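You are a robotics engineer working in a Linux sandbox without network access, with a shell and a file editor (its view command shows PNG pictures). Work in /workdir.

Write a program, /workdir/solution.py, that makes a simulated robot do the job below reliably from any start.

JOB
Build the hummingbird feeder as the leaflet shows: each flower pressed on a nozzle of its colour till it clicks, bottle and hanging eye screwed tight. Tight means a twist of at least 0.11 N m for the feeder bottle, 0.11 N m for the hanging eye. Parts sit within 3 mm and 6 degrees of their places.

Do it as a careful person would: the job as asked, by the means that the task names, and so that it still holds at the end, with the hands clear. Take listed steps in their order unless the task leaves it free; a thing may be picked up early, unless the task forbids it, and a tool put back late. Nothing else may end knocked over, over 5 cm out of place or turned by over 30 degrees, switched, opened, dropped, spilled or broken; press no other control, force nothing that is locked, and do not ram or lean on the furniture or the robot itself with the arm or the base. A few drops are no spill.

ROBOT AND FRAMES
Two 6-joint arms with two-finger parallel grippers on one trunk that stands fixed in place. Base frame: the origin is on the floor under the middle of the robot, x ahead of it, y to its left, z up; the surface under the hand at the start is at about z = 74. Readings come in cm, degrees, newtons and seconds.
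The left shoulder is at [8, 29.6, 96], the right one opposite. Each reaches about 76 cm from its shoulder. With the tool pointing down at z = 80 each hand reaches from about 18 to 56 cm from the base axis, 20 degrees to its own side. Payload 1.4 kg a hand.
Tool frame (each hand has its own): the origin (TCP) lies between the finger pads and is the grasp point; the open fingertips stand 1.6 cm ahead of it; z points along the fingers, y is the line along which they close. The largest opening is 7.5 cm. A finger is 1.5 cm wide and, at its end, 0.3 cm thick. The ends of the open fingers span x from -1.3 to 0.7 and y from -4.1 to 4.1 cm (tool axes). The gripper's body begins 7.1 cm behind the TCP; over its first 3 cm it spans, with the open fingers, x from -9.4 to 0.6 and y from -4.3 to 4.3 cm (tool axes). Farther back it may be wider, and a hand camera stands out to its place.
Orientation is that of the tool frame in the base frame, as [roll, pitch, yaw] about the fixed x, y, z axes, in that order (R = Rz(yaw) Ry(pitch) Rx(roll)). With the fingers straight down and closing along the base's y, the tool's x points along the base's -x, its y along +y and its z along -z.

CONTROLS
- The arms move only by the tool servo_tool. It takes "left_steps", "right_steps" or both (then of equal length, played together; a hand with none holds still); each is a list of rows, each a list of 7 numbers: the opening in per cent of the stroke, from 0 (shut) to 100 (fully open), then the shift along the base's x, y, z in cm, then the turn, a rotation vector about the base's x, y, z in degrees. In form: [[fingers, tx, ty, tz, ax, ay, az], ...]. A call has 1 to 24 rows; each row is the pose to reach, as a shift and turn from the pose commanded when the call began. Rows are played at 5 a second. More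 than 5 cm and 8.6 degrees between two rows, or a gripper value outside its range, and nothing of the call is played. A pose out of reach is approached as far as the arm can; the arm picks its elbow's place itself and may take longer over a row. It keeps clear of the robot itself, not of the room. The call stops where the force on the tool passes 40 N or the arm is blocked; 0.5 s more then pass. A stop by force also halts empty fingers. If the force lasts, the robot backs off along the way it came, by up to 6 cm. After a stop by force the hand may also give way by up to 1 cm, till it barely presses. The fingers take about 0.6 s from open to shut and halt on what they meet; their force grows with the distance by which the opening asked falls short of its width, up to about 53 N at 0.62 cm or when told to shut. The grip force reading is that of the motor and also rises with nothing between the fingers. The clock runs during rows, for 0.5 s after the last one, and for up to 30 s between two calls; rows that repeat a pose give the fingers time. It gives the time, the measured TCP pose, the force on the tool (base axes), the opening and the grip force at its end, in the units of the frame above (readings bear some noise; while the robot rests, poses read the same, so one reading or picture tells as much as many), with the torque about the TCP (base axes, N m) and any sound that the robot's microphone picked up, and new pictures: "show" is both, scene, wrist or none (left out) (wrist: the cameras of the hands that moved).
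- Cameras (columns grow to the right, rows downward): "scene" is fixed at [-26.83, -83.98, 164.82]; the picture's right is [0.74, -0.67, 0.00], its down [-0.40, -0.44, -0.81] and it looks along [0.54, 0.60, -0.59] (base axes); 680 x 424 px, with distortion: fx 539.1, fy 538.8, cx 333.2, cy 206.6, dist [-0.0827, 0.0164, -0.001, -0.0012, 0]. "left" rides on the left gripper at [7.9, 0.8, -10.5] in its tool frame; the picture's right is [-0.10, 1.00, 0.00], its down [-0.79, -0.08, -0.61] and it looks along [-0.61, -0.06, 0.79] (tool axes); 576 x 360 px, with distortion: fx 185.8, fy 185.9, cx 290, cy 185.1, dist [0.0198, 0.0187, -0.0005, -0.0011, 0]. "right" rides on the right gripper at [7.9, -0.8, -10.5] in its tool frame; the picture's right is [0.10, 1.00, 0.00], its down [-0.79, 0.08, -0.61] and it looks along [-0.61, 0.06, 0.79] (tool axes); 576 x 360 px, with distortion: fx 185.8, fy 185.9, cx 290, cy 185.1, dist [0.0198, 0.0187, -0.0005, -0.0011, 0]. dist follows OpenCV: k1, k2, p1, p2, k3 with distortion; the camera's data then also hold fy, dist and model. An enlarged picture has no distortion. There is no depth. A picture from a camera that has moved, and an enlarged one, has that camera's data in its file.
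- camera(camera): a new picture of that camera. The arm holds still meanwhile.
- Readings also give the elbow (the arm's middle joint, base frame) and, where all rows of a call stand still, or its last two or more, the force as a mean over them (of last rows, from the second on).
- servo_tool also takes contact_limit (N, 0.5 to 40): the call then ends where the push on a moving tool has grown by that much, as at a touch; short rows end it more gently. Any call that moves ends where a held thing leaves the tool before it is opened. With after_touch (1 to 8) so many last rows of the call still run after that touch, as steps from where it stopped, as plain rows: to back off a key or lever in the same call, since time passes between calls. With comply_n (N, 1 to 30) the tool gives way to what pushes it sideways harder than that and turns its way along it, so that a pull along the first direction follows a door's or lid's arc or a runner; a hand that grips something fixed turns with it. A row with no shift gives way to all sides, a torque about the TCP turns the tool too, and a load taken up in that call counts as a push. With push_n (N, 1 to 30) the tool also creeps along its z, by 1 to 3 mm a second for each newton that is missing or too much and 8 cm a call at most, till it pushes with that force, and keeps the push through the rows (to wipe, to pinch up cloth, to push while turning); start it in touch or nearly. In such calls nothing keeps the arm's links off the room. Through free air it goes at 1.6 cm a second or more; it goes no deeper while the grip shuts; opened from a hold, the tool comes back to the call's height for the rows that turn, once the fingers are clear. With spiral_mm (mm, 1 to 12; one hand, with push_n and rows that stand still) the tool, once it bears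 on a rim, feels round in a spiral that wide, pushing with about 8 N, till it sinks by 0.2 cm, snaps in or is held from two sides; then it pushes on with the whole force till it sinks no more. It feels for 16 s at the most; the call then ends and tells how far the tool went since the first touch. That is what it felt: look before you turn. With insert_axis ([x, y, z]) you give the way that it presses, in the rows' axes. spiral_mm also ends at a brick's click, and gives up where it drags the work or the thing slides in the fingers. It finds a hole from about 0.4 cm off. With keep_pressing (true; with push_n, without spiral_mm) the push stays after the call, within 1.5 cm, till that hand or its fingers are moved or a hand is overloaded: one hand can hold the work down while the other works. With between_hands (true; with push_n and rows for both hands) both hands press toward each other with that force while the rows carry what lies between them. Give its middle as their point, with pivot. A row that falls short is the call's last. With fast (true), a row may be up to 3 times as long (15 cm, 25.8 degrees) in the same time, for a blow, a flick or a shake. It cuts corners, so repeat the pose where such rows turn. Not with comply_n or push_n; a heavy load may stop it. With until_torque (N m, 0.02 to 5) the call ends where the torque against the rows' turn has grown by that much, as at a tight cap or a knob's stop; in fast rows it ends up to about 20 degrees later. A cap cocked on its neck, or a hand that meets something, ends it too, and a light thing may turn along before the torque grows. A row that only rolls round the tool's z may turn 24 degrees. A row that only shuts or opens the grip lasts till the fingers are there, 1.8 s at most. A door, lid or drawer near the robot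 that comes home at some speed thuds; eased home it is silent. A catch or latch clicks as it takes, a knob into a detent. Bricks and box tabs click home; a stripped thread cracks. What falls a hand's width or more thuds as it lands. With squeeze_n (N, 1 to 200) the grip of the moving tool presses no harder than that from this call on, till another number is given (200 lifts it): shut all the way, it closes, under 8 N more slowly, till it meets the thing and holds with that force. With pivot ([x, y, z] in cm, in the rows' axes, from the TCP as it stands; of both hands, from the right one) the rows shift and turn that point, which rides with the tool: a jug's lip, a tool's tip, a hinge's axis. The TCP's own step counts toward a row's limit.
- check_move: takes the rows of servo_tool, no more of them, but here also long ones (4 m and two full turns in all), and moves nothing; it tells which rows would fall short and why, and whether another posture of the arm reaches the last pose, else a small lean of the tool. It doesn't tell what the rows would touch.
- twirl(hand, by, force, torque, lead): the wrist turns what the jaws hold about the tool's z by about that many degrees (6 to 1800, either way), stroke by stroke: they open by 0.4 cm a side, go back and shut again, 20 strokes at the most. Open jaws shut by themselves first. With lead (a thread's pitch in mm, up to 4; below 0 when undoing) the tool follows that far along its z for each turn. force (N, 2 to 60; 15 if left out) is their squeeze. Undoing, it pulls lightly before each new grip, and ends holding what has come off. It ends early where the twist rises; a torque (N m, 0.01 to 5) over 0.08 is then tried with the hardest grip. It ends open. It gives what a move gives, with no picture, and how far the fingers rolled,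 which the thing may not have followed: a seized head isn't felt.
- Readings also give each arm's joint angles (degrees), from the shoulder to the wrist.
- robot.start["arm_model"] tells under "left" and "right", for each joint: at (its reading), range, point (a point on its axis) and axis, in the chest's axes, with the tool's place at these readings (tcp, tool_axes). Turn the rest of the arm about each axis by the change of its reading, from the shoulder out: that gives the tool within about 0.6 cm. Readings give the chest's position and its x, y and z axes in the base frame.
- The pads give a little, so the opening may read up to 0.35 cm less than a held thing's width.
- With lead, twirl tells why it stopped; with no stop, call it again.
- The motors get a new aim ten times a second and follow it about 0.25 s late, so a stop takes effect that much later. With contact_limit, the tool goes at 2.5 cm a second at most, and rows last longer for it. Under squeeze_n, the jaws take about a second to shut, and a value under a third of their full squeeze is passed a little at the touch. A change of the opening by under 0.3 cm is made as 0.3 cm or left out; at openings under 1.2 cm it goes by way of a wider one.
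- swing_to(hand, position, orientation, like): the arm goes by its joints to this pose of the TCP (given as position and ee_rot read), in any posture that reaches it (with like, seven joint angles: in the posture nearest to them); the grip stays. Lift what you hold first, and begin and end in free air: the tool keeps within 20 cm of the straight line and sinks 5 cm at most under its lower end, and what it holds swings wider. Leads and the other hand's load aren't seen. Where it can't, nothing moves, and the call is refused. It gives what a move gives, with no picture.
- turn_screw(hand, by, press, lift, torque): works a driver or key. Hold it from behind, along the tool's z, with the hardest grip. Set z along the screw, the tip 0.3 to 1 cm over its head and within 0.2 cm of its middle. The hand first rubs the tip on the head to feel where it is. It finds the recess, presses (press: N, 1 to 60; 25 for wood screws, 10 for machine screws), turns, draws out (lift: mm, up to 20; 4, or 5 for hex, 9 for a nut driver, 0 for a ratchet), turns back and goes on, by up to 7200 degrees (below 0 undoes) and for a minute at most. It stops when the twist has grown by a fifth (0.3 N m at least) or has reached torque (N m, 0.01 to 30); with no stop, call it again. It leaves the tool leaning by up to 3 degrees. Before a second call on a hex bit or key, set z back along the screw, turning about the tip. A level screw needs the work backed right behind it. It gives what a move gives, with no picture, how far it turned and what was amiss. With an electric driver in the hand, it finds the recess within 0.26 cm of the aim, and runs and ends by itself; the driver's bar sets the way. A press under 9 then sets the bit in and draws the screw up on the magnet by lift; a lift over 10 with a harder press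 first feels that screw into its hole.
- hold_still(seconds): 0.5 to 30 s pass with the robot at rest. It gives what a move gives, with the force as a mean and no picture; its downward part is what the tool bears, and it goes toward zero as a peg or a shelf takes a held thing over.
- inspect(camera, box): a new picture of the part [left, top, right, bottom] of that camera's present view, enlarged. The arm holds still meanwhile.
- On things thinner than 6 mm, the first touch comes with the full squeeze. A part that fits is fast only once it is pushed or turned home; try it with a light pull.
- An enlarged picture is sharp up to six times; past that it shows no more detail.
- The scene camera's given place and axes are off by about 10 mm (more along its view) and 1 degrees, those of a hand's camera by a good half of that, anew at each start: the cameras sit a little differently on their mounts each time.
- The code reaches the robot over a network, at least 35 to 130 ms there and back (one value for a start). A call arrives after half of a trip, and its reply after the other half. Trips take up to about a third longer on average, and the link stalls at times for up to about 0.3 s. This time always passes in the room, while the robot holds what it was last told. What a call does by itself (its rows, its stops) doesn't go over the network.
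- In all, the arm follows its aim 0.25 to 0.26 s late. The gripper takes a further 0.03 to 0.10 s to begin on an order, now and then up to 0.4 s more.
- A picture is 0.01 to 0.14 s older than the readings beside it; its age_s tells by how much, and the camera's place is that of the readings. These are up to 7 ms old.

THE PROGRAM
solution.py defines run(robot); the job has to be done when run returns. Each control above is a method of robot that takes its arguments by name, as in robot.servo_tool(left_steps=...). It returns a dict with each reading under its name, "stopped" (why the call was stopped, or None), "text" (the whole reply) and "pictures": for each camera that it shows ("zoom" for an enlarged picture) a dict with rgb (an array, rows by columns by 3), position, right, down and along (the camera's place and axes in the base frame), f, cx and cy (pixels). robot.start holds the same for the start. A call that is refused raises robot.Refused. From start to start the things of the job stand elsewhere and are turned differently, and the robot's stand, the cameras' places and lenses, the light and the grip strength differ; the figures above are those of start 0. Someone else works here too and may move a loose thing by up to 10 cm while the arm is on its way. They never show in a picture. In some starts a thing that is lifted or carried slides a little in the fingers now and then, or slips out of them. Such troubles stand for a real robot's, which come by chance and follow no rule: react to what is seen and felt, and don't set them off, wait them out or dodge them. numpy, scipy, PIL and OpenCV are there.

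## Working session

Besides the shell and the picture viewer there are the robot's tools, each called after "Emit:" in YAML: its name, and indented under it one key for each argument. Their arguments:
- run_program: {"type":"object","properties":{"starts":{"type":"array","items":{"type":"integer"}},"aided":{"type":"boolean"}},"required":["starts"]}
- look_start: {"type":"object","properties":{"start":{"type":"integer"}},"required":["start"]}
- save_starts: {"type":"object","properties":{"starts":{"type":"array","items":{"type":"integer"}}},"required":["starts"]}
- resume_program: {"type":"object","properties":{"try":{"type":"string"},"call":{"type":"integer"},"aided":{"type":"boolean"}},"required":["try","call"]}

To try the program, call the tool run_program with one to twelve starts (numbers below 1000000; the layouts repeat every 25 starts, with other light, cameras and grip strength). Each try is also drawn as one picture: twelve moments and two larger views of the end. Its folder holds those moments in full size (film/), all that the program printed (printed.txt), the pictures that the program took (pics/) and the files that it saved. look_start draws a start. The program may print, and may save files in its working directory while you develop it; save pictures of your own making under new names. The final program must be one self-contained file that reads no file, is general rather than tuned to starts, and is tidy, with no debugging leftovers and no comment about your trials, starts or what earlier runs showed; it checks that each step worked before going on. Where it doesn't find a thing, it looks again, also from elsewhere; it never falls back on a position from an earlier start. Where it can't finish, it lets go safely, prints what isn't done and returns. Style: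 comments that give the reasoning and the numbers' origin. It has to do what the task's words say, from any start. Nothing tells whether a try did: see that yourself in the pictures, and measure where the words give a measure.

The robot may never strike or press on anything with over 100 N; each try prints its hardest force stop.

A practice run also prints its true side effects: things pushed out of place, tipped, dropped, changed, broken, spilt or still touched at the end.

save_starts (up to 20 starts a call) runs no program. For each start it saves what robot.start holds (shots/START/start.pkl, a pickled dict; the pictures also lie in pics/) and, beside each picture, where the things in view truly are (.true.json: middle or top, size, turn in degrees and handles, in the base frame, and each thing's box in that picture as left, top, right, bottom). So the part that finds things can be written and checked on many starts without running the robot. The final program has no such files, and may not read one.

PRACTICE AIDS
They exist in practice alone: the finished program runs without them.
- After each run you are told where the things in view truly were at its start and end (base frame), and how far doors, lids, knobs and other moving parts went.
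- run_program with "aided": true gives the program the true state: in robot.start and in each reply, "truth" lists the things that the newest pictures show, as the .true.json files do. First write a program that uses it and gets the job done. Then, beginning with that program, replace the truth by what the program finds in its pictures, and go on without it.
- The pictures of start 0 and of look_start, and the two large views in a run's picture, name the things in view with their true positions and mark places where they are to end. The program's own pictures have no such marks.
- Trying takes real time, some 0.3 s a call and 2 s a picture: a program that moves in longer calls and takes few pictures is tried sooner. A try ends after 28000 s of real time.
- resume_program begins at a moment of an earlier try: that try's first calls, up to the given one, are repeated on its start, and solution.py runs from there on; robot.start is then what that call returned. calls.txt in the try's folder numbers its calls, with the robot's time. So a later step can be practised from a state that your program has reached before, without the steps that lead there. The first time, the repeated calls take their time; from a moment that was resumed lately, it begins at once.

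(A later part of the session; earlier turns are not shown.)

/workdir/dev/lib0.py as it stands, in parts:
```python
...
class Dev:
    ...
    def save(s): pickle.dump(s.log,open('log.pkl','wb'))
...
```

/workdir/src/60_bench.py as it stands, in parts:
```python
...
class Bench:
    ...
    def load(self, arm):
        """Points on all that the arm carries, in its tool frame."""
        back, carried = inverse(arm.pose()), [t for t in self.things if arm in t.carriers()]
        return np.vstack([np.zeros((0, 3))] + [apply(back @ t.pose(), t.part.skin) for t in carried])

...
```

```bash
cd /workdir; dev/rg 056_start38 355 460 190 | grep -v "flower n\|fit" | cut -c1-150; python3 - <<'E'
from PIL import Image
import glob,json
run='056_start38'
calls=[int(l.split()[0]) for l in open(f'/workdir/runs/{run}/calls.txt') if l.split()[-1] in('inspect','camera')]
fs=[f for f in sorted(glob.glob(f'/workdir/runs/{run}/pics/*.png'),key=lambda f:int(f.split('/')[-1].split('_')[0])) if '/000_' not in f]
out=[]
for n,f in zip(calls[::-1],fs[::-1]):
    d=json.load(open(f[:-4]+'.json'))
    if n>340 and d['position'][2]>130: out.append(n)
print(out[::-1])
E
```

```text
   [355] l n7 at[30.3  -7.49 89.61] off[ 0.11  0.09 -0.23] F[1.6, -2.8, -0.5] T[0.0, 0.06, -0.04] g5.49  
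   [356] l n8 at[30.18 -7.43 89.34] off[0.31 0.09 0.36] F[3.1, -4.5, 2.3] T[0.11, 0.12, 0.05] g5.49  
   [357] l n10 at[30.09 -7.36 90.44] off[ 0.02  0.19 -0.87] F[0.2, 0.5, -3.9] T[-0.01, -0.02, -0.04] g5.49  
   [360] l n9 at[30.03 -7.28 89.31] off[ 0.06  0.17 -0.36] F[2.5, -5.2, 0.2] T[0.05, 0.11, -0.04] g5.49  
  [360] shove left False way[ 0.58 -0.6   0.  ]
  [360] touch_on left    True off[-0.06  0.02 -0.07] F[2.5, -5.2, 0.2] err[ 0.05  0.13 -0.05] tilt0
   [361] l n2 at[30.01 -7.29 89.37] off[ 0.25  0.24 -0.28] F[2.0, -4.1, -1.2] T[0.02, -0.01, 0.01] g5.49  
   [362] l n3 at[30.01 -7.27 89.29] off[ 0.24  0.27 -0.37] F[0.3, -0.1, 0.0] T[-0.01, 0.01, -0.01] g6.69  
   [363] l n5 at[29.81 -7.49 92.88] off[ 0.31  0.14 -0.31] F[-1.2, 5.0, -2.6] T[-0.04, -0.01, -0.02] g6.69  
  [367] height_of left bottle 1.03 err[ 0.01 -0.03  0.03] tilt0
  [367] regrip right bottle
   [369] l n38 at[ 2.17 53.53 99.21] off[0.17 0.13 0.06] F[0.0, 3.2, 1.1] T[-0.04, 0.06, -0.08] g6.69  
   [371] r n43 at[30.32 -7.49 93.36] off[ 0.39 -0.24 -0.03] F[3.8, 2.8, 1.1] T[-0.05, 0.02, -0.05] g7.36  
   [373] r n7 at[29.82 -7.26 93.13] off[-0.04  0.1   0.57] F[0.8, -1.0, 0.4] T[-0.01, 0.03, 0.02] g7.36  
   [374] r n8 at[30.03 -7.39 93.13] off[ 0.14 -0.04  0.54] F[1.0, 0.0, 1.8] T[0.01, 0.06, 0.0] g7.36  
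   [376] r n8 at[29.91 -7.31 93.21] off[0.01 0.03 0.61] F[0.1, -2.4, 1.8] T[-0.03, 0.09, 0.04] g7.36  
   [377] r n8 at[29.89 -7.36 92.96] off[-0.01 -0.02  0.38] F[-0.1, -1.3, 1.3] T[0.0, 0.06, 0.05] g7.36  
   [378] r n8 at[29.93 -7.4  93.08] off[ 0.01 -0.05  0.46] F[1.7, -1.5, 1.6] T[0.01, 0.06, 0.03] g7.36  
   [379] r n8 at[29.95 -7.44 89.47] off[ 0.07 -0.03  0.45] F[-1.3, -0.3, 0.9] T[0.03, 0.0, -0.02] g7.36  
   [380] r n3 at[30.07 -7.4  89.47] off[0.2  0.01 0.45] F[0.1, 1.0, 3.0] T[-0.06, 0.12, -0.03] g5.43 {'squeeze_n': 40} 
  [380] close_on right bottle slant-0 tilt0 at[30 -7 90] gap 5.43
  [380] shove right False way[ 0.61 -0.7   0.  ]
   [381] r n4 at[29.97 -7.38 89.43] off[1.34 0.49 2.42] F[0.1, -0.9, 12.6] T[0.09, 0.11, -0.03] g5.43  
   [382] r n9 at[29.94 -7.4  89.39] off[0.44 0.17 2.07] F[-4.4, -2.1, 8.3] T[-0.01, -0.02, 0.09] g5.43  
   [383] r n12 at[29.88 -7.27 89.36] off[-0.14  0.03  2.08] F[-3.3, -1.9, 8.7] T[0.03, -0.1, 0.13] g5.43  
   [384] r n13 at[29.86 -7.2  89.32] off[-0.31  0.38  1.43] F[4.4, 4.6, 8.8] T[-0.17, 0.02, 0.16] g5.43  
   [385] r n13 at[30.03 -7.21 89.16] off[-0.32  0.62  1.37] F[2.2, 3.3, 7.9] T[0.04, -0.12, 0.1] g5.43  
   [386] r n13 at[30.09 -7.36 89.13] off[0.22 0.99 1.35] F[5.5, 4.4, 7.9] T[-0.12, 0.25, 0.09] g5.43  
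   [387] r n4 at[30.17 -7.45 89.11] off[0.73 0.82 1.35] F[4.3, 1.4, 7.1] T[-0.13, 0.15, 0.06] g5.43  
   [388] r n2 at[30.18 -7.41 89.14] off[0.03 0.35 0.66] F[1.0, 1.4, 2.4] T[-0.14, 0.05, -0.04] g5.43  
   [389] r n3 at[30.14 -7.4  89.13] off[-0.    0.35  0.65] F[-0.3, 0.7, 1.3] T[0.03, 0.03, -0.04] g6.61  
  [389] stroke right bottle basin  push10 [0.09, 0.13, 0.16, 0.1, 0.09, 0.06] z89.13 224/0
  [389] regrip right bottle
   [390] r n3 at[30.   -7.5  88.98] off[-0.15  0.25  0.51] F[-0.6, 0.6, 0.8] T[0.06, 0.06, -0.05] g7.5  
   [391] r n14 at[29.69 -7.23 89.15] off[ 0.14 -0.26 -0.07] F[1.5, 3.1, -0.1] T[-0.07, 0.02, -0.01] g7.5 {'fast': True} 
   [393] r n7 at[30.2  -7.73 89.41] off[0.11 0.05 0.38] F[0.5, -0.7, 1.1] T[0.02, 0.06, 0.01] g7.5  
   [394] r n5 at[30.2  -7.73 89.19] off[ 0.06 -0.01  0.39] F[-0.2, -1.7, 0.1] T[0.02, 0.1, -0.02] g7.5  
   [395] r n3 at[30.23 -7.71 89.19] off[0.09 0.01 0.38] F[-1.9, -1.4, 1.7] T[-0.02, 0.07, -0.06] g5.49 {'squeeze_n': 40} 
  [395] close_on right bottle slant-0 tilt0 at[30 -8 89] gap 5.49
  [395] shove right False way[ 0.35 -0.4   0.  ]
   [396] r n4 at[30.17 -7.68 89.14] off[1.2  0.31 2.37] F[1.9, 0.4, 13.2] T[0.06, 0.23, -0.02] g5.49  
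   [397] r n9 at[30.06 -7.65 89.13] off[0.16 0.01 2.02] F[-2.1, -1.2, 9.7] T[-0.04, 0.31, 0.13] g5.49  
   [398] r n13 at[30.04 -7.56 89.08] off[-0.36  0.    2.04] F[-3.3, -1.8, 9.2] T[0.1, 0.07, 0.1] g5.49  
   [399] r n13 at[30.04 -7.47 88.98] off[-0.65  0.35  1.46] F[2.5, 2.0, 8.0] T[0.31, 0.01, 0.06] g5.49  
   [400] r n13 at[30.08 -7.46 88.91] off[-0.4   0.89  1.38] F[2.4, 2.3, 7.9] T[0.17, 0.2, 0.04] g5.49  
   [401] r n12 at[30.07 -7.41 88.82] off[0.41 1.2  1.31] F[1.7, -0.5, 6.5] T[0.27, -0.26, 0.05] g5.49  
   [402] r n2 at[30.02 -7.34 88.86] off[0.21 0.13 0.66] F[-1.4, -1.8, 2.3] T[0.11, -0.14, -0.04] g5.49  
   [403] r n3 at[30.11 -7.26 88.88] off[0.29 0.21 0.68] F[-0.6, -1.2, 1.5] T[0.06, 0.03, -0.02] g6.69  
  [403] stroke right bottle basin  push10 [0.13, 0.1, 0.06, 0.04, 0.05] z88.88 434/0
  [403] regrip right bottle
   [404] r n3 at[30.16 -7.33 88.87] off[0.34 0.14 0.67] F[-0.4, -2.2, 2.2] T[0.06, 0.02, -0.01] g7.5  
   [405] r n13 at[30.32 -7.62 88.94] off[ 0.19  0.01 -0.17] F[5.2, 3.4, -0.5] T[-0.02, 0.0, -0.04] g7.5 {'fast': True} 
   [407] r n8 at[30.22 -8.04 89.27] off[ 0.19 -0.1   0.5 ] F[-0.6, 0.0, 1.1] T[0.02, 0.03, -0.01] g7.5  
   [408] r n8 at[30.27 -7.88 89.25] off[0.24 0.   0.46] F[1.4, 0.7, 0.9] T[0.02, 0.02, 0.01] g7.5  
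   [409] r n5 at[30.19 -7.81 89.03] off[0.22 0.01 0.54] F[2.0, 0.2, 1.5] T[0.0, 0.08, 0.06] g7.5  
   [410] r n3 at[30.22 -7.79 88.96] off[0.25 0.03 0.47] F[-0.5, -1.4, 1.6] T[0.11, 0.02, 0.04] g5.49 {'squeeze_n': 40} 
  [410] close_on right bottle slant0 tilt0 at[30 -8 89] gap 5.49
  [410] shove right False way[ 0.37 -0.23  0.  ]
   [411] r n4 at[30.12 -7.78 88.86] off[1.32 0.22 2.36] F[3.1, 0.1, 13.7] T[0.23, 0.14, -0.01] g5.49  
   [412] r n9 at[30.06 -7.69 88.9 ] off[ 0.3  -0.06  2.08] F[-3.7, -1.8, 9.4] T[0.19, -0.2, 0.08] g5.49  
   [413] r n13 at[30.02 -7.6  88.85] off[-0.29 -0.07  2.07] F[-3.7, -0.9, 9.3] T[-0.14, -0.08, 0.13] g5.49  
   [414] r n13 at[30.09 -7.69 88.78] off[-0.56  0.09  1.46] F[1.3, 1.4, 7.3] T[-0.22, 0.12, 0.06] g5.49  
   [415] r n13 at[30.15 -7.72 88.74] off[-0.3   0.61  1.4 ] F[2.2, 2.3, 6.7] T[-0.07, 0.24, 0.04] g5.49  
   [416] r n12 at[30.19 -7.78 88.64] off[0.57 0.85 1.31] F[4.4, 2.3, 7.6] T[-0.1, 0.23, 0.1] g5.49  
   [417] r n2 at[30.21 -7.79 88.66] off[0.06 0.3  0.65] F[-0.9, -0.4, 2.6] T[-0.02, 0.1, -0.05] g5.49  
   [418] r n3 at[30.27 -7.76 88.63] off[0.12 0.33 0.61] F[-0.2, 0.1, 2.2] T[0.05, 0.02, -0.04] g6.69  
  [418] stroke right bottle basin  push10 [0.08, 0.13, 0.06, 0.04, 0.1] z88.63 644/0
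  [418] regrip right bottle
   [419] r n3 at[30.35 -7.73 88.67] off[0.2  0.36 0.65] F[0.6, 0.7, 1.1] T[0.07, 0.01, -0.07] g7.5  
   [420] r n13 at[29.9  -7.78 88.81] off[ 0.09 -0.15 -0.1 ] F[5.0, 4.5, 0.5] T[0.02, 0.09, -0.05] g7.5 {'fast': True} 
   [422] r n7 at[30.37 -8.25 89.12] off[0.11 0.02 0.49] F[-0.4, 0.2, 3.1] T[0.03, 0.08, 0.01] g7.5  
   [423] r n5 at[30.44 -8.2  88.82] off[ 0.16 -0.    0.48] F[0.6, 0.4, 1.4] T[-0.03, 0.03, -0.03] g7.5  
   [424] r n3 at[30.43 -8.2  88.8 ] off[ 0.15 -0.    0.47] F[0.4, -0.6, 1.3] T[0.07, 0.08, -0.04] g5.49 {'squeeze_n': 40} 
  [424] close_on right bottle slant-0 tilt0 at[30 -8 89] gap 5.49
  [424] shove right False way[0.16 0.09 0.  ]
   [425] r n4 at[30.35 -8.21 88.73] off[1.27 0.3  2.38] F[1.4, 2.7, 14.3] T[-0.19, 0.43, -0.06] g5.49  
   [426] r n9 at[30.22 -8.22 88.74] off[ 0.21 -0.05  2.07] F[-2.1, -0.5, 9.9] T[-0.08, 0.32, 0.07] g5.49  
   [427] r n13 at[30.11 -8.11 88.67] off[-0.41 -0.03  2.03] F[-6.0, -2.4, 8.1] T[-0.04, -0.19, 0.08] g5.49  
   [428] r n13 at[30.1  -7.97 88.57] off[-0.74  0.33  1.4 ] F[2.5, 3.2, 8.5] T[-0.2, 0.23, 0.08] g5.49  
   [429] r n13 at[30.28 -7.96 88.51] off[-0.35  0.85  1.34] F[2.4, 2.4, 8.4] T[-0.16, 0.16, 0.01] g5.49  
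   [430] r n12 at[30.39 -8.03 88.45] off[0.55 1.03 1.3 ] F[4.0, 1.4, 8.2] T[-0.13, 0.24, 0.06] g5.49  
   [431] r n2 at[30.32 -7.97 88.48] off[0.19 0.12 0.65] F[-0.7, -0.1, 2.1] T[-0.16, 0.11, -0.07] g5.49  
   [432] r n3 at[30.36 -7.98 88.49] off[0.24 0.11 0.66] F[-0.7, -1.3, 0.8] T[0.03, 0.09, -0.04] g6.69  
  [432] stroke right bottle basin  push10 [0.07, 0.08, 0.08, 0.01, 0.06] z88.49 854/0
  [432] regrip right bottle
   [433] r n3 at[30.35 -8.03 88.45] off[0.22 0.06 0.62] F[-0.8, -1.9, 2.2] T[0.03, 0.08, -0.05] g7.5  
   [434] r n13 at[30.4  -8.01 88.5 ] off[ 0.17 -0.1  -0.19] F[5.7, 4.9, 0.6] T[-0.05, 0.12, 0.01] g7.5 {'fast': True} 
   [436] r n7 at[30.57 -8.61 88.72] off[ 0.12 -0.08  0.38] F[1.5, 0.1, 1.7] T[-0.01, 0.09, 0.01] g7.5  
   [437] r n8 at[30.71 -8.55 88.84] off[ 0.24 -0.08  0.42] F[1.6, -1.1, 1.1] T[0.01, 0.01, 0.06] g7.5  
   [438] r n5 at[30.67 -8.53 88.66] off[ 0.2  -0.06  0.54] F[1.1, 0.3, 1.9] T[-0.03, 0.03, 0.03] g7.5  
   [439] r n3 at[30.7  -8.51 88.55] off[ 0.24 -0.04  0.42] F[2.1, 0.5, 1.2] T[0.09, -0.03, 0.07] g5.43 {'squeeze_n': 40} 
  [439] close_on right bottle slant0 tilt0 at[31 -8 89] gap 5.43
  [439] shove right False way[-0.04  0.38  0.  ]
   [440] r n6 at[30.61 -8.56 88.43] off[2.33 0.84 4.02] F[-1.2, 0.2, 21.1] T[0.43, -0.26, 0.02] g5.43  
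   [441] r n8 at[30.42 -8.5  88.41] off[ 0.82 -0.2   3.78] F[-4.0, -0.8, 18.9] T[0.03, -0.16, 0.12] g5.43  
   [442] r n12 at[30.41 -8.49 88.38] off[-0.33 -0.4   3.85] F[-2.4, -2.2, 19.3] T[0.16, -0.04, 0.36] g5.43  
   [443] r n13 at[30.18 -8.63 88.31] off[-1.2  -0.03  3.27] F[2.7, 2.7, 17.8] T[0.08, 0.09, 0.35] g5.43  
   [444] r n13 at[29.94 -8.32 88.29] off[-1.03  1.35  3.23] F[0.2, 3.2, 17.1] T[0.15, -0.27, 0.2] g5.43  
   [445] r n10 at[29.99 -8.3  88.27] off[0.45 2.17 3.17] F[2.4, -0.2, 17.0] T[-0.03, 0.08, 0.25] g5.43  
   [446] r n2 at[30.08 -8.38 88.24] off[0.78 2.23 3.13] F[1.7, -0.6, 16.6] T[0.09, 0.03, 0.25] g5.43  
   [447] r n3 at[29.94 -8.23 88.34] off[-0.06  0.09 -0.13] F[3.1, 1.7, -0.4] T[0.01, 0.12, -0.01] g5.43  
   [448] r n3 at[30.04 -8.19 88.52] off[0.05 0.14 0.03] F[2.4, 1.3, -0.8] T[0.03, 0.06, -0.02] g6.61  
  [448] stroke right bottle basin  push20 [0.12, 0.36, 0.35, 0.2, 0.25, 0.25] z88.52 1071/0
  [448] tighten right bottle basin twist 0.160
   [449] r n3 at[30.03 -8.19 88.52] off[0.04 0.13 0.03] F[2.9, 1.9, 0.6] T[0.01, 0.06, -0.08] g7.5  
   [450] r n5 at[29.83 -8.23 92.18] off[-0.12 -0.27 -0.55] F[0.0, -0.5, -2.3] T[-0.04, -0.01, -0.05] g7.5  
  [454] height_of right bottle -0.09 err[ 0.02  0.01 -0.09] tilt0
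  [454] pick right hood slant20 tilt20 at[ 57 -29  78]
   [455] r n21 at[ 55.76 -29.09  85.65] off[-0.24  0.63  0.39] F[-8.5, 0.5, -1.1] T[0.01, 0.05, -0.02] g4.2  
   [457] r n3 at[ 56.65 -29.24  80.88] off[0.16 0.58 0.91] F[4.8, -0.1, 0.2] T[0.02, 0.06, -0.04] g4.2  
   [459] r n6 at[ 56.79 -29.39  80.79] off[-0.19  0.28  0.4 ] F[-7.9, -0.2, 0.2] T[-0.05, 0.04, -0.07] g4.2  
   [460] r n9 at[ 57.16 -29.39  77.49] off[0.18 0.24 0.74] F[-2.1, -0.1, 0.2] T[-0.05, 0.03, -0.01] g4.2  
[350, 354, 359, 365, 367, 452, 454, 467, 473, 477, 484, 486, 501, 505, 512, 514, 531, 535, 540, 546, 548, 680, 682, 685]
```

```bash
cd /workdir; cat > dev/pp <<'E'
#!/usr/bin/env python3
# raw pictures: pp cols width run:call,call ... -> pics/a.png
import sys,glob
from PIL import Image,ImageDraw
cols,w=int(sys.argv[1]),int(sys.argv[2]); ims=[]
for a in sys.argv[3:]:
    run,ns=a.split(':')
    calls=[int(l.split()[0]) for l in open(f'/workdir/runs/{run}/calls.txt') if l.split()[-1] in('inspect','camera')]
    fs=[f for f in sorted(glob.glob(f'/workdir/runs/{run}/pics/*.png'),key=lambda f:int(f.split('/')[-1].split('_')[0])) if '/000_' not in f]
    for n in ns.split(','):
        n=int(n); n=calls[n] if n<0 else n
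        im=Image.open(fs[calls.index(n)-len(calls)]).convert('RGB'); im=im.resize((w,w*5//8),Image.LANCZOS); ImageDraw.Draw(im).text((3,3),f'{run} {n}',fill=(255,255,0)); ims.append(im)
h=w*5//8; W=Image.new('RGB',(w*cols,h*((len(ims)+cols-1)//cols)))
for i,im in enumerate(ims): W.paste(im,(w*(i%cols),h*(i//cols)))
W.save('/workdir/pics/a.png')
E
chmod +x dev/pp; dev/pp 3 520 056_start38:365,452,467,486,514,540,548,680,685
```

```text
(no output)
```

View /workdir/pics/a.png

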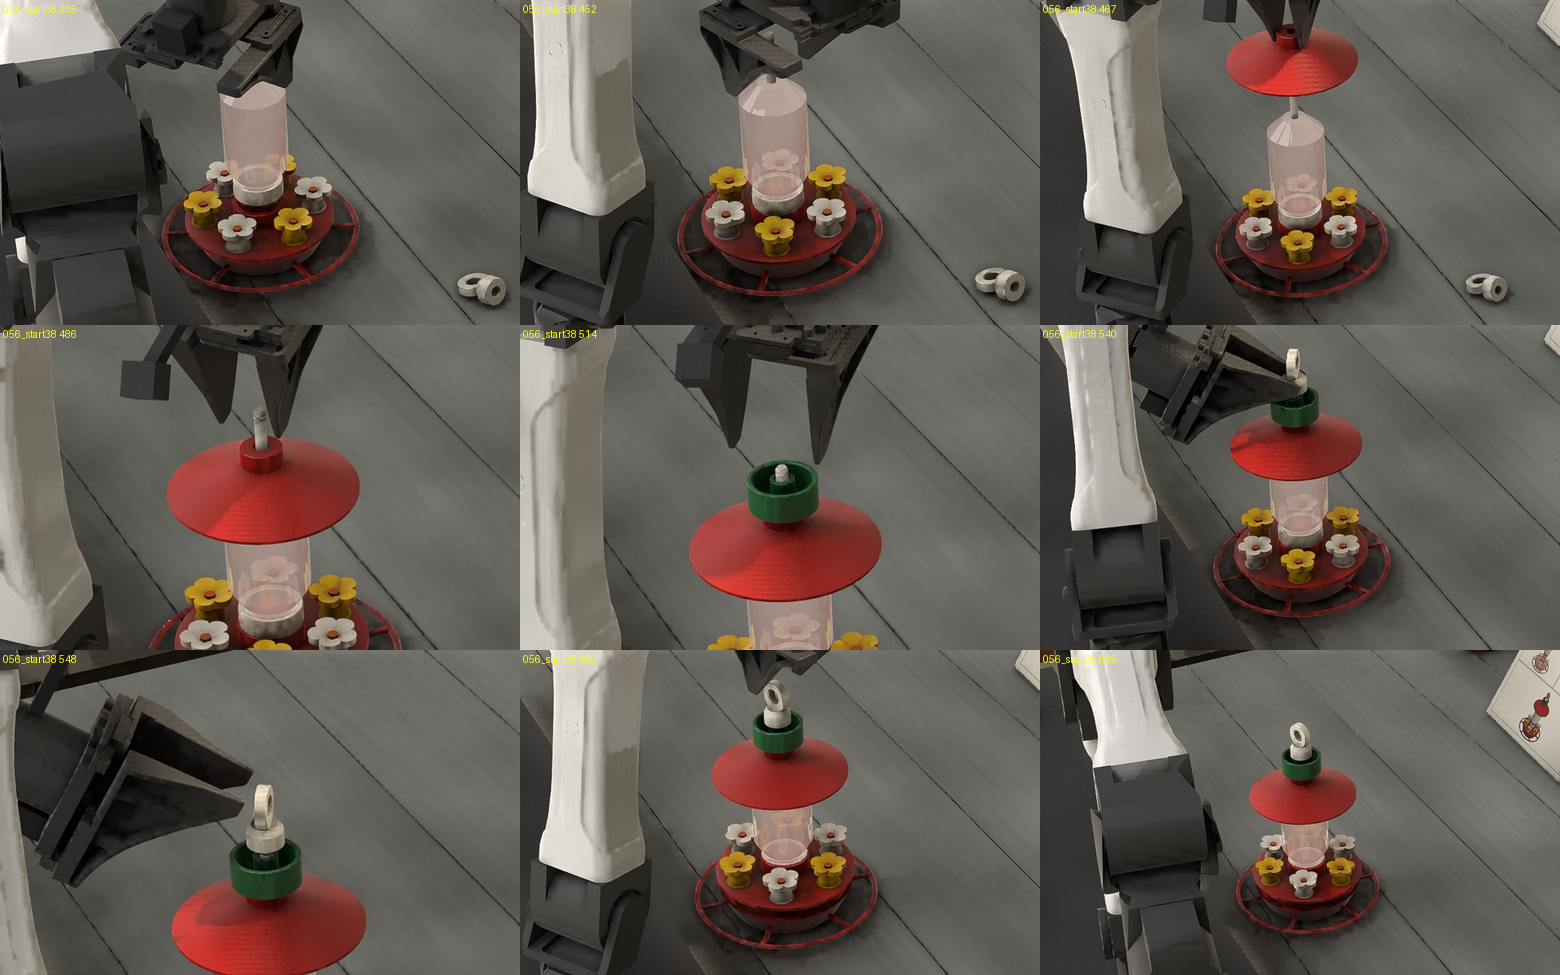

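```bash
cd /workdir; dev/rg 056_start38 537 590 175 | grep -v "flower n" | cut -c1-165 | head -110
```

```text
   [537] r n8 at[29.39 -8.21 96.01] off[ 0.3  -0.07  1.12] F[-0.2, 2.0, 3.0] T[0.01, 0.05, -0.05] g2.24  
   [538] r n9 at[29.85 -7.58 96.09] off[-0.11 -0.27  1.34] F[-2.2, -4.4, 2.8] T[-0.07, -0.07, 0.02] g2.24  
      fit[539] right hood n48 q0.75 s1.3 d[ 0.13  0.41  0.1  -0.73  0.29  0.  ] sd[0.49 0.5  0.12] -> [0.11 0.07 0.1 ]
      fit[539] right basin n0 q0.00 s0.0 d[0. 0. 0. 0. 0. 0.] sd[0.19 0.19 0.14] -> 0
      fit[539] right ant cup n29 q0.76 s1.6 d[ 0.1   0.17 -0.02 -1.12  0.46 -0.  ] sd[0.16 0.13 0.11] -> [0.05 0.04 0.1 ]
      fit[539] right bottle n0 q0.00 s0.0 d[0. 0. 0. 0. 0. 0.] sd[0.09 0.08 0.12] -> 0
      fit[539] right hanging eye n59 q0.80 s0.5 d[-0.    0.01 -0.01  0.01  0.06 -0.01] sd[0.04 0.04 0.06] -> [0.03 0.03 0.06]
      fit[540] scene basin n151 q0.77 s2.3 d[ 0.2   0.47 -0.17  0.27  0.25 -0.  ] sd[0.23 0.42 0.31] -> [0.1  0.24 0.18]
      fit[540] scene hood n168 q0.90 s1.6 d[ 0.06 -0.12  0.06  0.18  0.26 -0.01] sd[0.16 0.39 0.26] -> [0.12 0.3  0.2 ]
      fit[540] scene bottle n94 q0.80 s1.5 d[ 0.14  0.33 -0.18  0.11  0.04 -0.  ] sd[0.15 0.38 0.28] -> [0.14 0.35 0.26]
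      fit[540] scene ant cup n129 q0.77 s1.3 d[ 0.02  0.03  0.04 -0.08  0.09  0.  ] sd[0.16 0.38 0.25] -> [0.14 0.35 0.23]
      fit[540] scene hanging eye n65 q0.86 s0.4 d[ 0.    0.06 -0.02  0.04  0.02 -0.05] sd[0.16 0.39 0.25] -> [0.15 0.38 0.24]
   [541] r n9 at[29.59 -7.97 95.99] off[ 0.19 -0.13 -0.2 ] F[1.4, 3.8, -0.6] T[-0.04, 0.13, -0.05] g2.24  
  [541] shove right False way[0.28 0.25 0.  ]
  [541] touch_on right    True off[-0.   -0.03 -0.22] F[1.4, 3.8, -0.6] err[-0.06 -0.03 -0.22] tilt0
   [542] r n2 at[29.56 -8.03 96.01] off[-0.11  0.19 -0.12] F[0.7, 3.8, -0.7] T[0.01, 0.08, -0.01] g2.24  
   [543] r n3 at[29.55 -8.03 96.09] off[-0.09  0.21 -0.06] F[-0.8, 3.1, -0.6] T[-0.01, -0.04, 0.01] g3.44  
   [544] r n5 at[27.99 -7.12 99.21] off[ 0.25 -0.2  -0.37] F[1.2, 0.5, -1.2] T[0.0, -0.03, 0.02] g3.44  
      fit[545] right hood n38 q0.55 s0.5 d[-0.12  0.05  0.05 -0.02 -0.05 -0.01] sd[0.47 0.47 0.14] -> [0.09 0.07 0.12]
      fit[545] right basin n30 q0.13 s0.3 d[ 0.04  0.   -0.02  0.02 -0.06  0.  ] sd[0.13 0.12 0.16] -> [0.08 0.12 0.15]
      fit[545] right ant cup n69 q0.75 s1.2 d[-0.13  0.01  0.09  0.   -0.15  0.  ] sd[0.11 0.1  0.13] -> [0.04 0.04 0.11]
      fit[545] right bottle n0 q0.00 s0.0 d[0. 0. 0. 0. 0. 0.] sd[0.08 0.08 0.13] -> 0
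      fit[545] right hanging eye n51 q0.93 s1.1 d[ 0.05  0.07 -0.05 -0.5  -0.22  0.28] sd[0.09 0.1  0.15] -> [0.06 0.05 0.12]
      fit[546] scene basin n223 q0.60 s1.7 d[ 0.23  0.08 -0.18 -0.03  0.08  0.02] sd[0.2 0.4 0.3] -> [0.09 0.21 0.16]
      fit[546] scene hood n170 q0.93 s0.7 d[-0.04 -0.09  0.03  0.1   0.05 -0.  ] sd[0.16 0.38 0.26] -> [0.11 0.29 0.2 ]
      fit[546] scene bottle n99 q0.75 s1.4 d[ 0.14  0.3  -0.17  0.09  0.05  0.  ] sd[0.15 0.38 0.28] -> [0.13 0.34 0.26]
      fit[546] scene ant cup n162 q0.82 s0.9 d[-0.03 -0.    0.04 -0.04  0.03 -0.  ] sd[0.15 0.38 0.25] -> [0.13 0.32 0.21]
      fit[546] scene hanging eye n75 q0.86 s2.0 d[ 0.05 -0.03 -0.18  0.4   0.5   0.16] sd[0.16 0.38 0.25] -> [0.15 0.38 0.24]
      fit[547] right hanging eye n142 q0.83 s1.1 d[ 0.   -0.02 -0.03 -0.33 -0.41  0.35] sd[0.06 0.05 0.1 ] -> [0.03 0.03 0.07]
      fit[548] scene hanging eye n110 q0.80 s1.2 d[ 0.07  0.14 -0.13  0.21  0.22 -0.08] sd[0.15 0.38 0.24] -> [0.14 0.36 0.23]
  [548] height_of right hanging eye 0.61 err[-0.03 -0.13 -0.19] tilt0
  [548] regrip right hanging eye
   [550] r n28 at[ 30.13  -8.37 100.99] off[ 0.15  0.21 -0.06] F[4.6, 4.6, 3.1] T[-0.03, -0.06, 0.03] g4.45  
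      fit[551] right hanging eye n151 q0.73 s2.1 d[ 0.11  0.16  0.12  0.33 -0.03 -0.36] sd[0.12 0.13 0.12] -> [0.02 0.04 0.08]
   [552] r n7 at[ 30.01  -8.52 100.82] off[-0.21 -0.    0.59] F[0.2, 1.2, 1.2] T[-0.07, 0.01, 0.02] g4.45  
   [553] r n8 at[30.09 -8.43 98.06] off[-0.08  0.11  0.66] F[0.1, 1.5, 2.7] T[-0.09, 0.01, -0.01] g4.45  
   [554] r n3 at[30.07 -8.39 97.84] off[-0.11  0.13  0.44] F[-1.2, -1.2, -0.7] T[0.02, -0.02, -0.04] g0.76 {'squeeze_n': 40} 
  [554] close_on right hanging eye slant0 tilt0 at[30 -8 98] gap 0.76
  [554] shove right False way[0.32 0.27 0.  ]
   [555] r n4 at[30.14 -8.32 97.81] off[-0.48 -0.69  2.52] F[-2.5, -3.6, 9.2] T[0.18, -0.07, -0.01] g0.76  
   [556] r n13 at[31.36 -8.03 97.9 ] off[0.26 0.16 1.6 ] F[3.9, 2.8, 9.6] T[-0.03, 0.05, 0.07] g0.76  
   [557] r n12 at[31.51 -8.   97.82] off[0.58 0.75 1.53] F[3.4, 2.8, 9.6] T[-0.09, -0.01, 0.05] g0.76  
   [558] r n11 at[31.4  -8.13 97.79] off[1.29 0.89 1.55] F[4.7, 2.3, 10.9] T[-0.22, 0.02, 0.03] g0.76  
   [559] r n2 at[31.49 -8.06 97.86] off[ 0.18  0.02 -0.19] F[3.5, 0.9, 2.2] T[-0.01, 0.1, 0.01] g0.76  
   [560] r n3 at[31.51 -8.05 97.91] off[ 0.2   0.04 -0.13] F[1.8, -0.2, 1.3] T[0.03, 0.11, 0.01] g1.96  
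  [560] stroke right hanging eye bottle  push10 [0.07, 0.05, 0.03] z97.91 1071/126
  [560] regrip right hanging eye
   [561] r n5 at[ 31.29  -8.1  101.04] off[ 0.11 -0.01 -0.56] F[1.3, -0.3, -1.4] T[0.06, -0.02, 0.05] g1.96  
   [563] r n36 at[ 30.24  -8.57 100.78] off[ 0.19 -0.32  0.52] F[0.0, -0.7, 0.8] T[-0.03, 0.04, -0.05] g4.37  
      fit[564] right hanging eye n142 q0.11 s2.4 d[-0.82 -0.38  0.04  0.04 -0.1   0.46] sd[0.38 0.38 0.19] -> [0.06 0.09 0.16]
      fit[565] right hood n90 q0.03 s2.0 d[ 0.29  0.68  0.    0.06 -0.03  0.  ] sd[0.38 0.38 0.14] -> [0.35 0.15 0.13]
      fit[565] right basin n88 q0.06 s0.2 d[ 0.07  0.05 -0.    0.01 -0.02  0.  ] sd[0.39 0.39 0.16] -> [0.13 0.09 0.16]
      fit[565] right ant cup n107 q0.13 s1.8 d[-0.19 -0.65 -0.01 -0.01 -0.01  0.  ] sd[0.38 0.38 0.13] -> [0.05 0.13 0.12]
      fit[565] right bottle n0 q0.00 s0.0 d[0. 0. 0. 0. 0. 0.] sd[0.38 0.38 0.14] -> 0
      fit[565] right hanging eye n52 q0.20 s0.9 d[-0.23 -0.22 -0.05  0.03  0.01  0.18] sd[0.38 0.38 0.19] -> [0.07 0.11 0.18]
  [565] recover 
      fit[566] right basin n103 q0.69 s0.3 d[ 0.02 -0.04  0.04 -0.    0.01  0.  ] sd[10.   10.    0.16] -> [0.03 0.03 0.13]
  [566] regrip right hanging eye
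   [567] r n4 at[ 32.18  -8.53 100.85] off[-0.41  0.17  0.13] F[-4.1, -3.1, -3.7] T[0.01, -0.05, 0.03] g4.37  
      fit[568] right hanging eye n108 q0.56 s1.8 d[ 0.21  0.24  0.08 -0.07  0.14  0.9 ] sd[0.18 0.18 0.19] -> [0.01 0.06 0.1 ]
   [569] r n8 at[ 32.57  -8.38 101.04] off[-0.17  0.04  0.65] F[-1.4, 0.6, 0.6] T[-0.01, 0.04, -0.02] g4.37  
      fit[570] right hanging eye n156 q0.52 s0.6 d[-0.    0.02 -0.01  0.06  0.11 -0.6 ] sd[0.07 0.09 0.13] -> [0.01 0.05 0.09]
   [571] r n8 at[ 32.54  -8.3  101.1 ] off[-0.19  0.12  0.72] F[-1.1, 1.1, 1.5] T[-0.05, 0.03, -0.03] g4.37  
   [572] r n8 at[32.51 -8.37 98.09] off[-0.03  0.24  0.51] F[-2.6, -1.2, -0.9] T[-0.04, -0.05, -0.06] g4.37  
   [573] r n3 at[32.56 -8.4  98.05] off[0.02 0.21 0.48] F[-1.2, 0.3, 0.2] T[-0.07, 0.03, 0.0] g0.76 {'squeeze_n': 40} 
  [573] close_on right hanging eye slant0 tilt0 at[33 -8 98] gap 0.76
  [573] shove right False way[-2.14  0.06 -0.  ]
   [574] r n4 at[32.55 -8.36 98.  ] off[ 0.03 -0.22  2.61] F[-0.4, 1.2, 12.7] T[0.03, 0.03, -0.01] g0.76  
   [575] r n13 at[32.29 -8.31 98.07] off[-0.9  -0.44  2.29] F[-2.7, -1.0, 8.1] T[-0.03, 0.3, 0.1] g0.76  
   [576] r n12 at[32.25 -8.13 97.93] off[-1.01  0.06  1.63] F[5.2, 2.7, 9.1] T[0.02, 0.27, 0.03] g0.76  
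   [577] r n13 at[32.5  -7.91 97.84] off[-0.68  0.65  1.61] F[1.1, 1.8, 8.8] T[0.2, -0.22, 0.04] g0.76  
   [578] r n12 at[32.5  -7.79 97.78] off[0.09 0.9  1.59] F[2.8, 1.1, 8.1] T[-0.12, -0.2, 0.08] g0.76  
   [579] r n2 at[32.55 -7.75 97.9 ] off[-0.2  -0.22  0.43] F[-4.0, -4.2, 0.1] T[0.12, 0.05, 0.05] g0.76  
   [580] r n3 at[32.74 -7.61 97.69] off[-0.02 -0.09  0.22] F[-0.4, -0.5, 0.8] T[0.04, 0.02, 0.04] g1.96  
  [580] stroke right hanging eye bottle  push10 [0.1, 0.03, 0.04, 0.08] z97.69 1071/294
  [580] regrip right hanging eye
   [581] r n3 at[32.73 -7.56 97.68] off[-0.03 -0.04  0.21] F[-0.4, -1.0, 1.0] T[0.05, 0.07, 0.02] g4.76  
   [582] r n12 at[32.59 -8.7  97.87] off[ 0.28 -0.16 -0.07] F[4.1, 3.5, 1.6] T[-0.02, 0.02, -0.04] g4.76 {'fast': True} 
      fit[583] right hood n97 q0.73 s0.8 d[-0.03 -0.15  0.08  0.    0.17 -0.  ] sd[0.38 0.39 0.13] -> [0.03 0.03 0.09]
      fit[583] right basin n108 q0.54 s1.5 d[-0.11 -0.09  0.01 -0.22  0.3  -0.01] sd[0.1  0.1  0.14] -> [0.03 0.02 0.12]
      fit[583] right ant cup n85 q0.71 s0.9 d[ 0.06 -0.01  0.04 -0.03  0.1   0.  ] sd[0.07 0.08 0.11] -> [0.02 0.03 0.08]
      fit[583] right bottle n0 q0.00 s0.0 d[0. 0. 0. 0. 0. 0.] sd[0.06 0.07 0.11] -> 0
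      fit[583] right hanging eye n62 q0.69 s0.5 d[ 0.01  0.01 -0.01 -0.05  0.22 -0.1 ] sd[0.07 0.07 0.17] -> [0.03 0.06 0.1 ]
   [584] r n6 at[32.58 -8.44 98.22] off[ 0.04 -0.05 -0.36] F[2.1, 1.0, -0.1] T[0.03, 0.07, 0.05] g4.76  
   [585] r n5 at[32.66 -8.33 98.11] off[ 0.1   0.03 -0.21] F[3.2, 3.5, 1.9] T[0.03, 0.06, 0.01] g4.76  
   [586] r n3 at[32.63 -8.36 98.07] off[ 0.07  0.   -0.26] F[3.5, 3.0, 2.2] T[-0.01, 0.12, -0.01] g0.76 {'squeeze_n': 40} 
  [586] close_on right hanging eye slant0 tilt0 at[33 -8 98] gap 0.76
  [586] shove right False way[-2.13  0.19 -0.  ]
   [587] r n4 at[32.59 -8.25 98.08] off[ 0.25 -0.64  2.33] F[-2.6, -3.6, 8.7] T[0.21, 0.14, 0.07] g0.76  
   [588] r n12 at[32.49 -8.16 98.08] off[-0.62 -0.35  2.29] F[-2.6, -1.8, 8.5] T[-0.01, 0.27, 0.1] g0.76  
   [589] r n12 at[32.61 -8.05 98.06] off[-0.89  0.03  2.27] F[-3.9, -2.3, 8.7] T[0.21, -0.31, 0.07] g0.76  
   [590] r n13 at[32.88 -8.05 97.98] off[-0.62  0.55  1.67] F[0.7, 2.4, 9.4] T[-0.09, -0.22, 0.09] g0.76  
```

```bash
cd /workdir; dev/rg 056_start38 548 690 175 | grep "shove\|heard\|stroke\|basin n" | cut -c1-135; grep -c heard runs/056_*/log.txt; grep -h heard runs/056_*/log.txt | grep -v snap; dev/pp 3 520 056_start38:545,551,565,566,583,679
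```

```text
  [554] shove right False way[0.32 0.27 0.  ]
  [560] stroke right hanging eye bottle  push10 [0.07, 0.05, 0.03] z97.91 1071/126
      fit[565] right basin n88 q0.06 s0.2 d[ 0.07  0.05 -0.    0.01 -0.02  0.  ] sd[0.39 0.39 0.16] -> [0.13 0.09 0.16]
      fit[566] right basin n103 q0.69 s0.3 d[ 0.02 -0.04  0.04 -0.    0.01  0.  ] sd[10.   10.    0.16] -> [0.03 0.03 0.13]
  [573] shove right False way[-2.14  0.06 -0.  ]
  [580] stroke right hanging eye bottle  push10 [0.1, 0.03, 0.04, 0.08] z97.69 1071/294
      fit[583] right basin n108 q0.54 s1.5 d[-0.11 -0.09  0.01 -0.22  0.3  -0.01] sd[0.1  0.1  0.14] -> [0.03 0.02 0.12]
  [586] shove right False way[-2.13  0.19 -0.  ]
  [594] stroke right hanging eye bottle  push10 [0.1, 0.07, 0.09, 0.02, 0.06] z97.97 1071/476
      fit[597] right basin n111 q0.67 s1.5 d[-0.06 -0.14  0.04 -0.33  0.17 -0.01] sd[0.1  0.1  0.14] -> [0.02 0.02 0.11]
  [600] shove right False way[-2.31  0.04 -0.  ]
  [608] stroke right hanging eye bottle  push10 [0.08, 0.07, 0.05, 0.05, 0.03] z97.75 1071/658
      fit[611] right basin n97 q0.66 s1.2 d[-0.09 -0.07  0.   -0.18  0.26 -0.01] sd[0.1  0.1  0.14] -> [0.03 0.02 0.11]
  [615] shove right False way[-2.68  0.01 -0.  ]
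  [623] stroke right hanging eye bottle  push10 [0.08, 0.05, 0.07, 0.06, 0.06] z97.74 1071/833
      fit[626] right basin n99 q0.73 s0.8 d[-0.06 -0.05  0.01 -0.12  0.16 -0.  ] sd[0.1  0.1  0.14] -> [0.03 0.02 0.11]
  [630] shove right False way[-2.98 -0.08 -0.  ]
  [638] stroke right hanging eye bottle  push10 [0.07, 0.05, 0.04, 0.04, 0.07] z97.45 1071/1015
      fit[641] right basin n79 q0.84 s0.5 d[-0.05  0.02 -0.01  0.05  0.11  0.  ] sd[0.09 0.1  0.14] -> [0.03 0.02 0.11]
  [645] shove right True way[-0.86 -0.11 -0.  ]
      fit[650] right basin n105 q0.74 s1.1 d[ 0.1   0.   -0.    0.05 -0.23  0.  ] sd[0.1  0.1  0.14] -> [0.02 0.02 0.11]
  [661] stroke right hanging eye bottle  push10 [0.04, 0.19, 0.19, 0.11, 0.11] z97.36 1071/1197
      fit[664] right basin n83 q0.75 s0.8 d[ 0.07  0.03  0.01  0.06 -0.18  0.01] sd[0.09 0.1  0.14] -> [0.03 0.02 0.11]
  [668] shove right False way[-1.76 -0.02 -0.  ]
  [676] stroke right hanging eye bottle  push20 [0.34, 0.31, 0.25, 0.27, 0.34] z96.86 1071/1379
      fit[679] right basin n89 q0.75 s0.3 d[ 0.02  0.02 -0.02  0.05 -0.05  0.  ] sd[0.1  0.11 0.14] -> [0.03 0.02 0.12]
      fit[680] scene basin n280 q0.80 s2.2 d[ 0.07 -0.07 -0.19  0.02 -0.15 -0.  ] sd[0.21 0.4  0.3 ] -> [0.07 0.16 0.13]
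runs/056_start12/log.txt:6
runs/056_start15/log.txt:6
runs/056_start38/log.txt:6
runs/056_start42/log.txt:6
runs/056_start43/log.txt:6
runs/056_start44/log.txt:6
runs/056_start45/log.txt:6
runs/056_start46/log.txt:6
runs/056_start47/log.txt:6
runs/056_start48/log.txt:6
```

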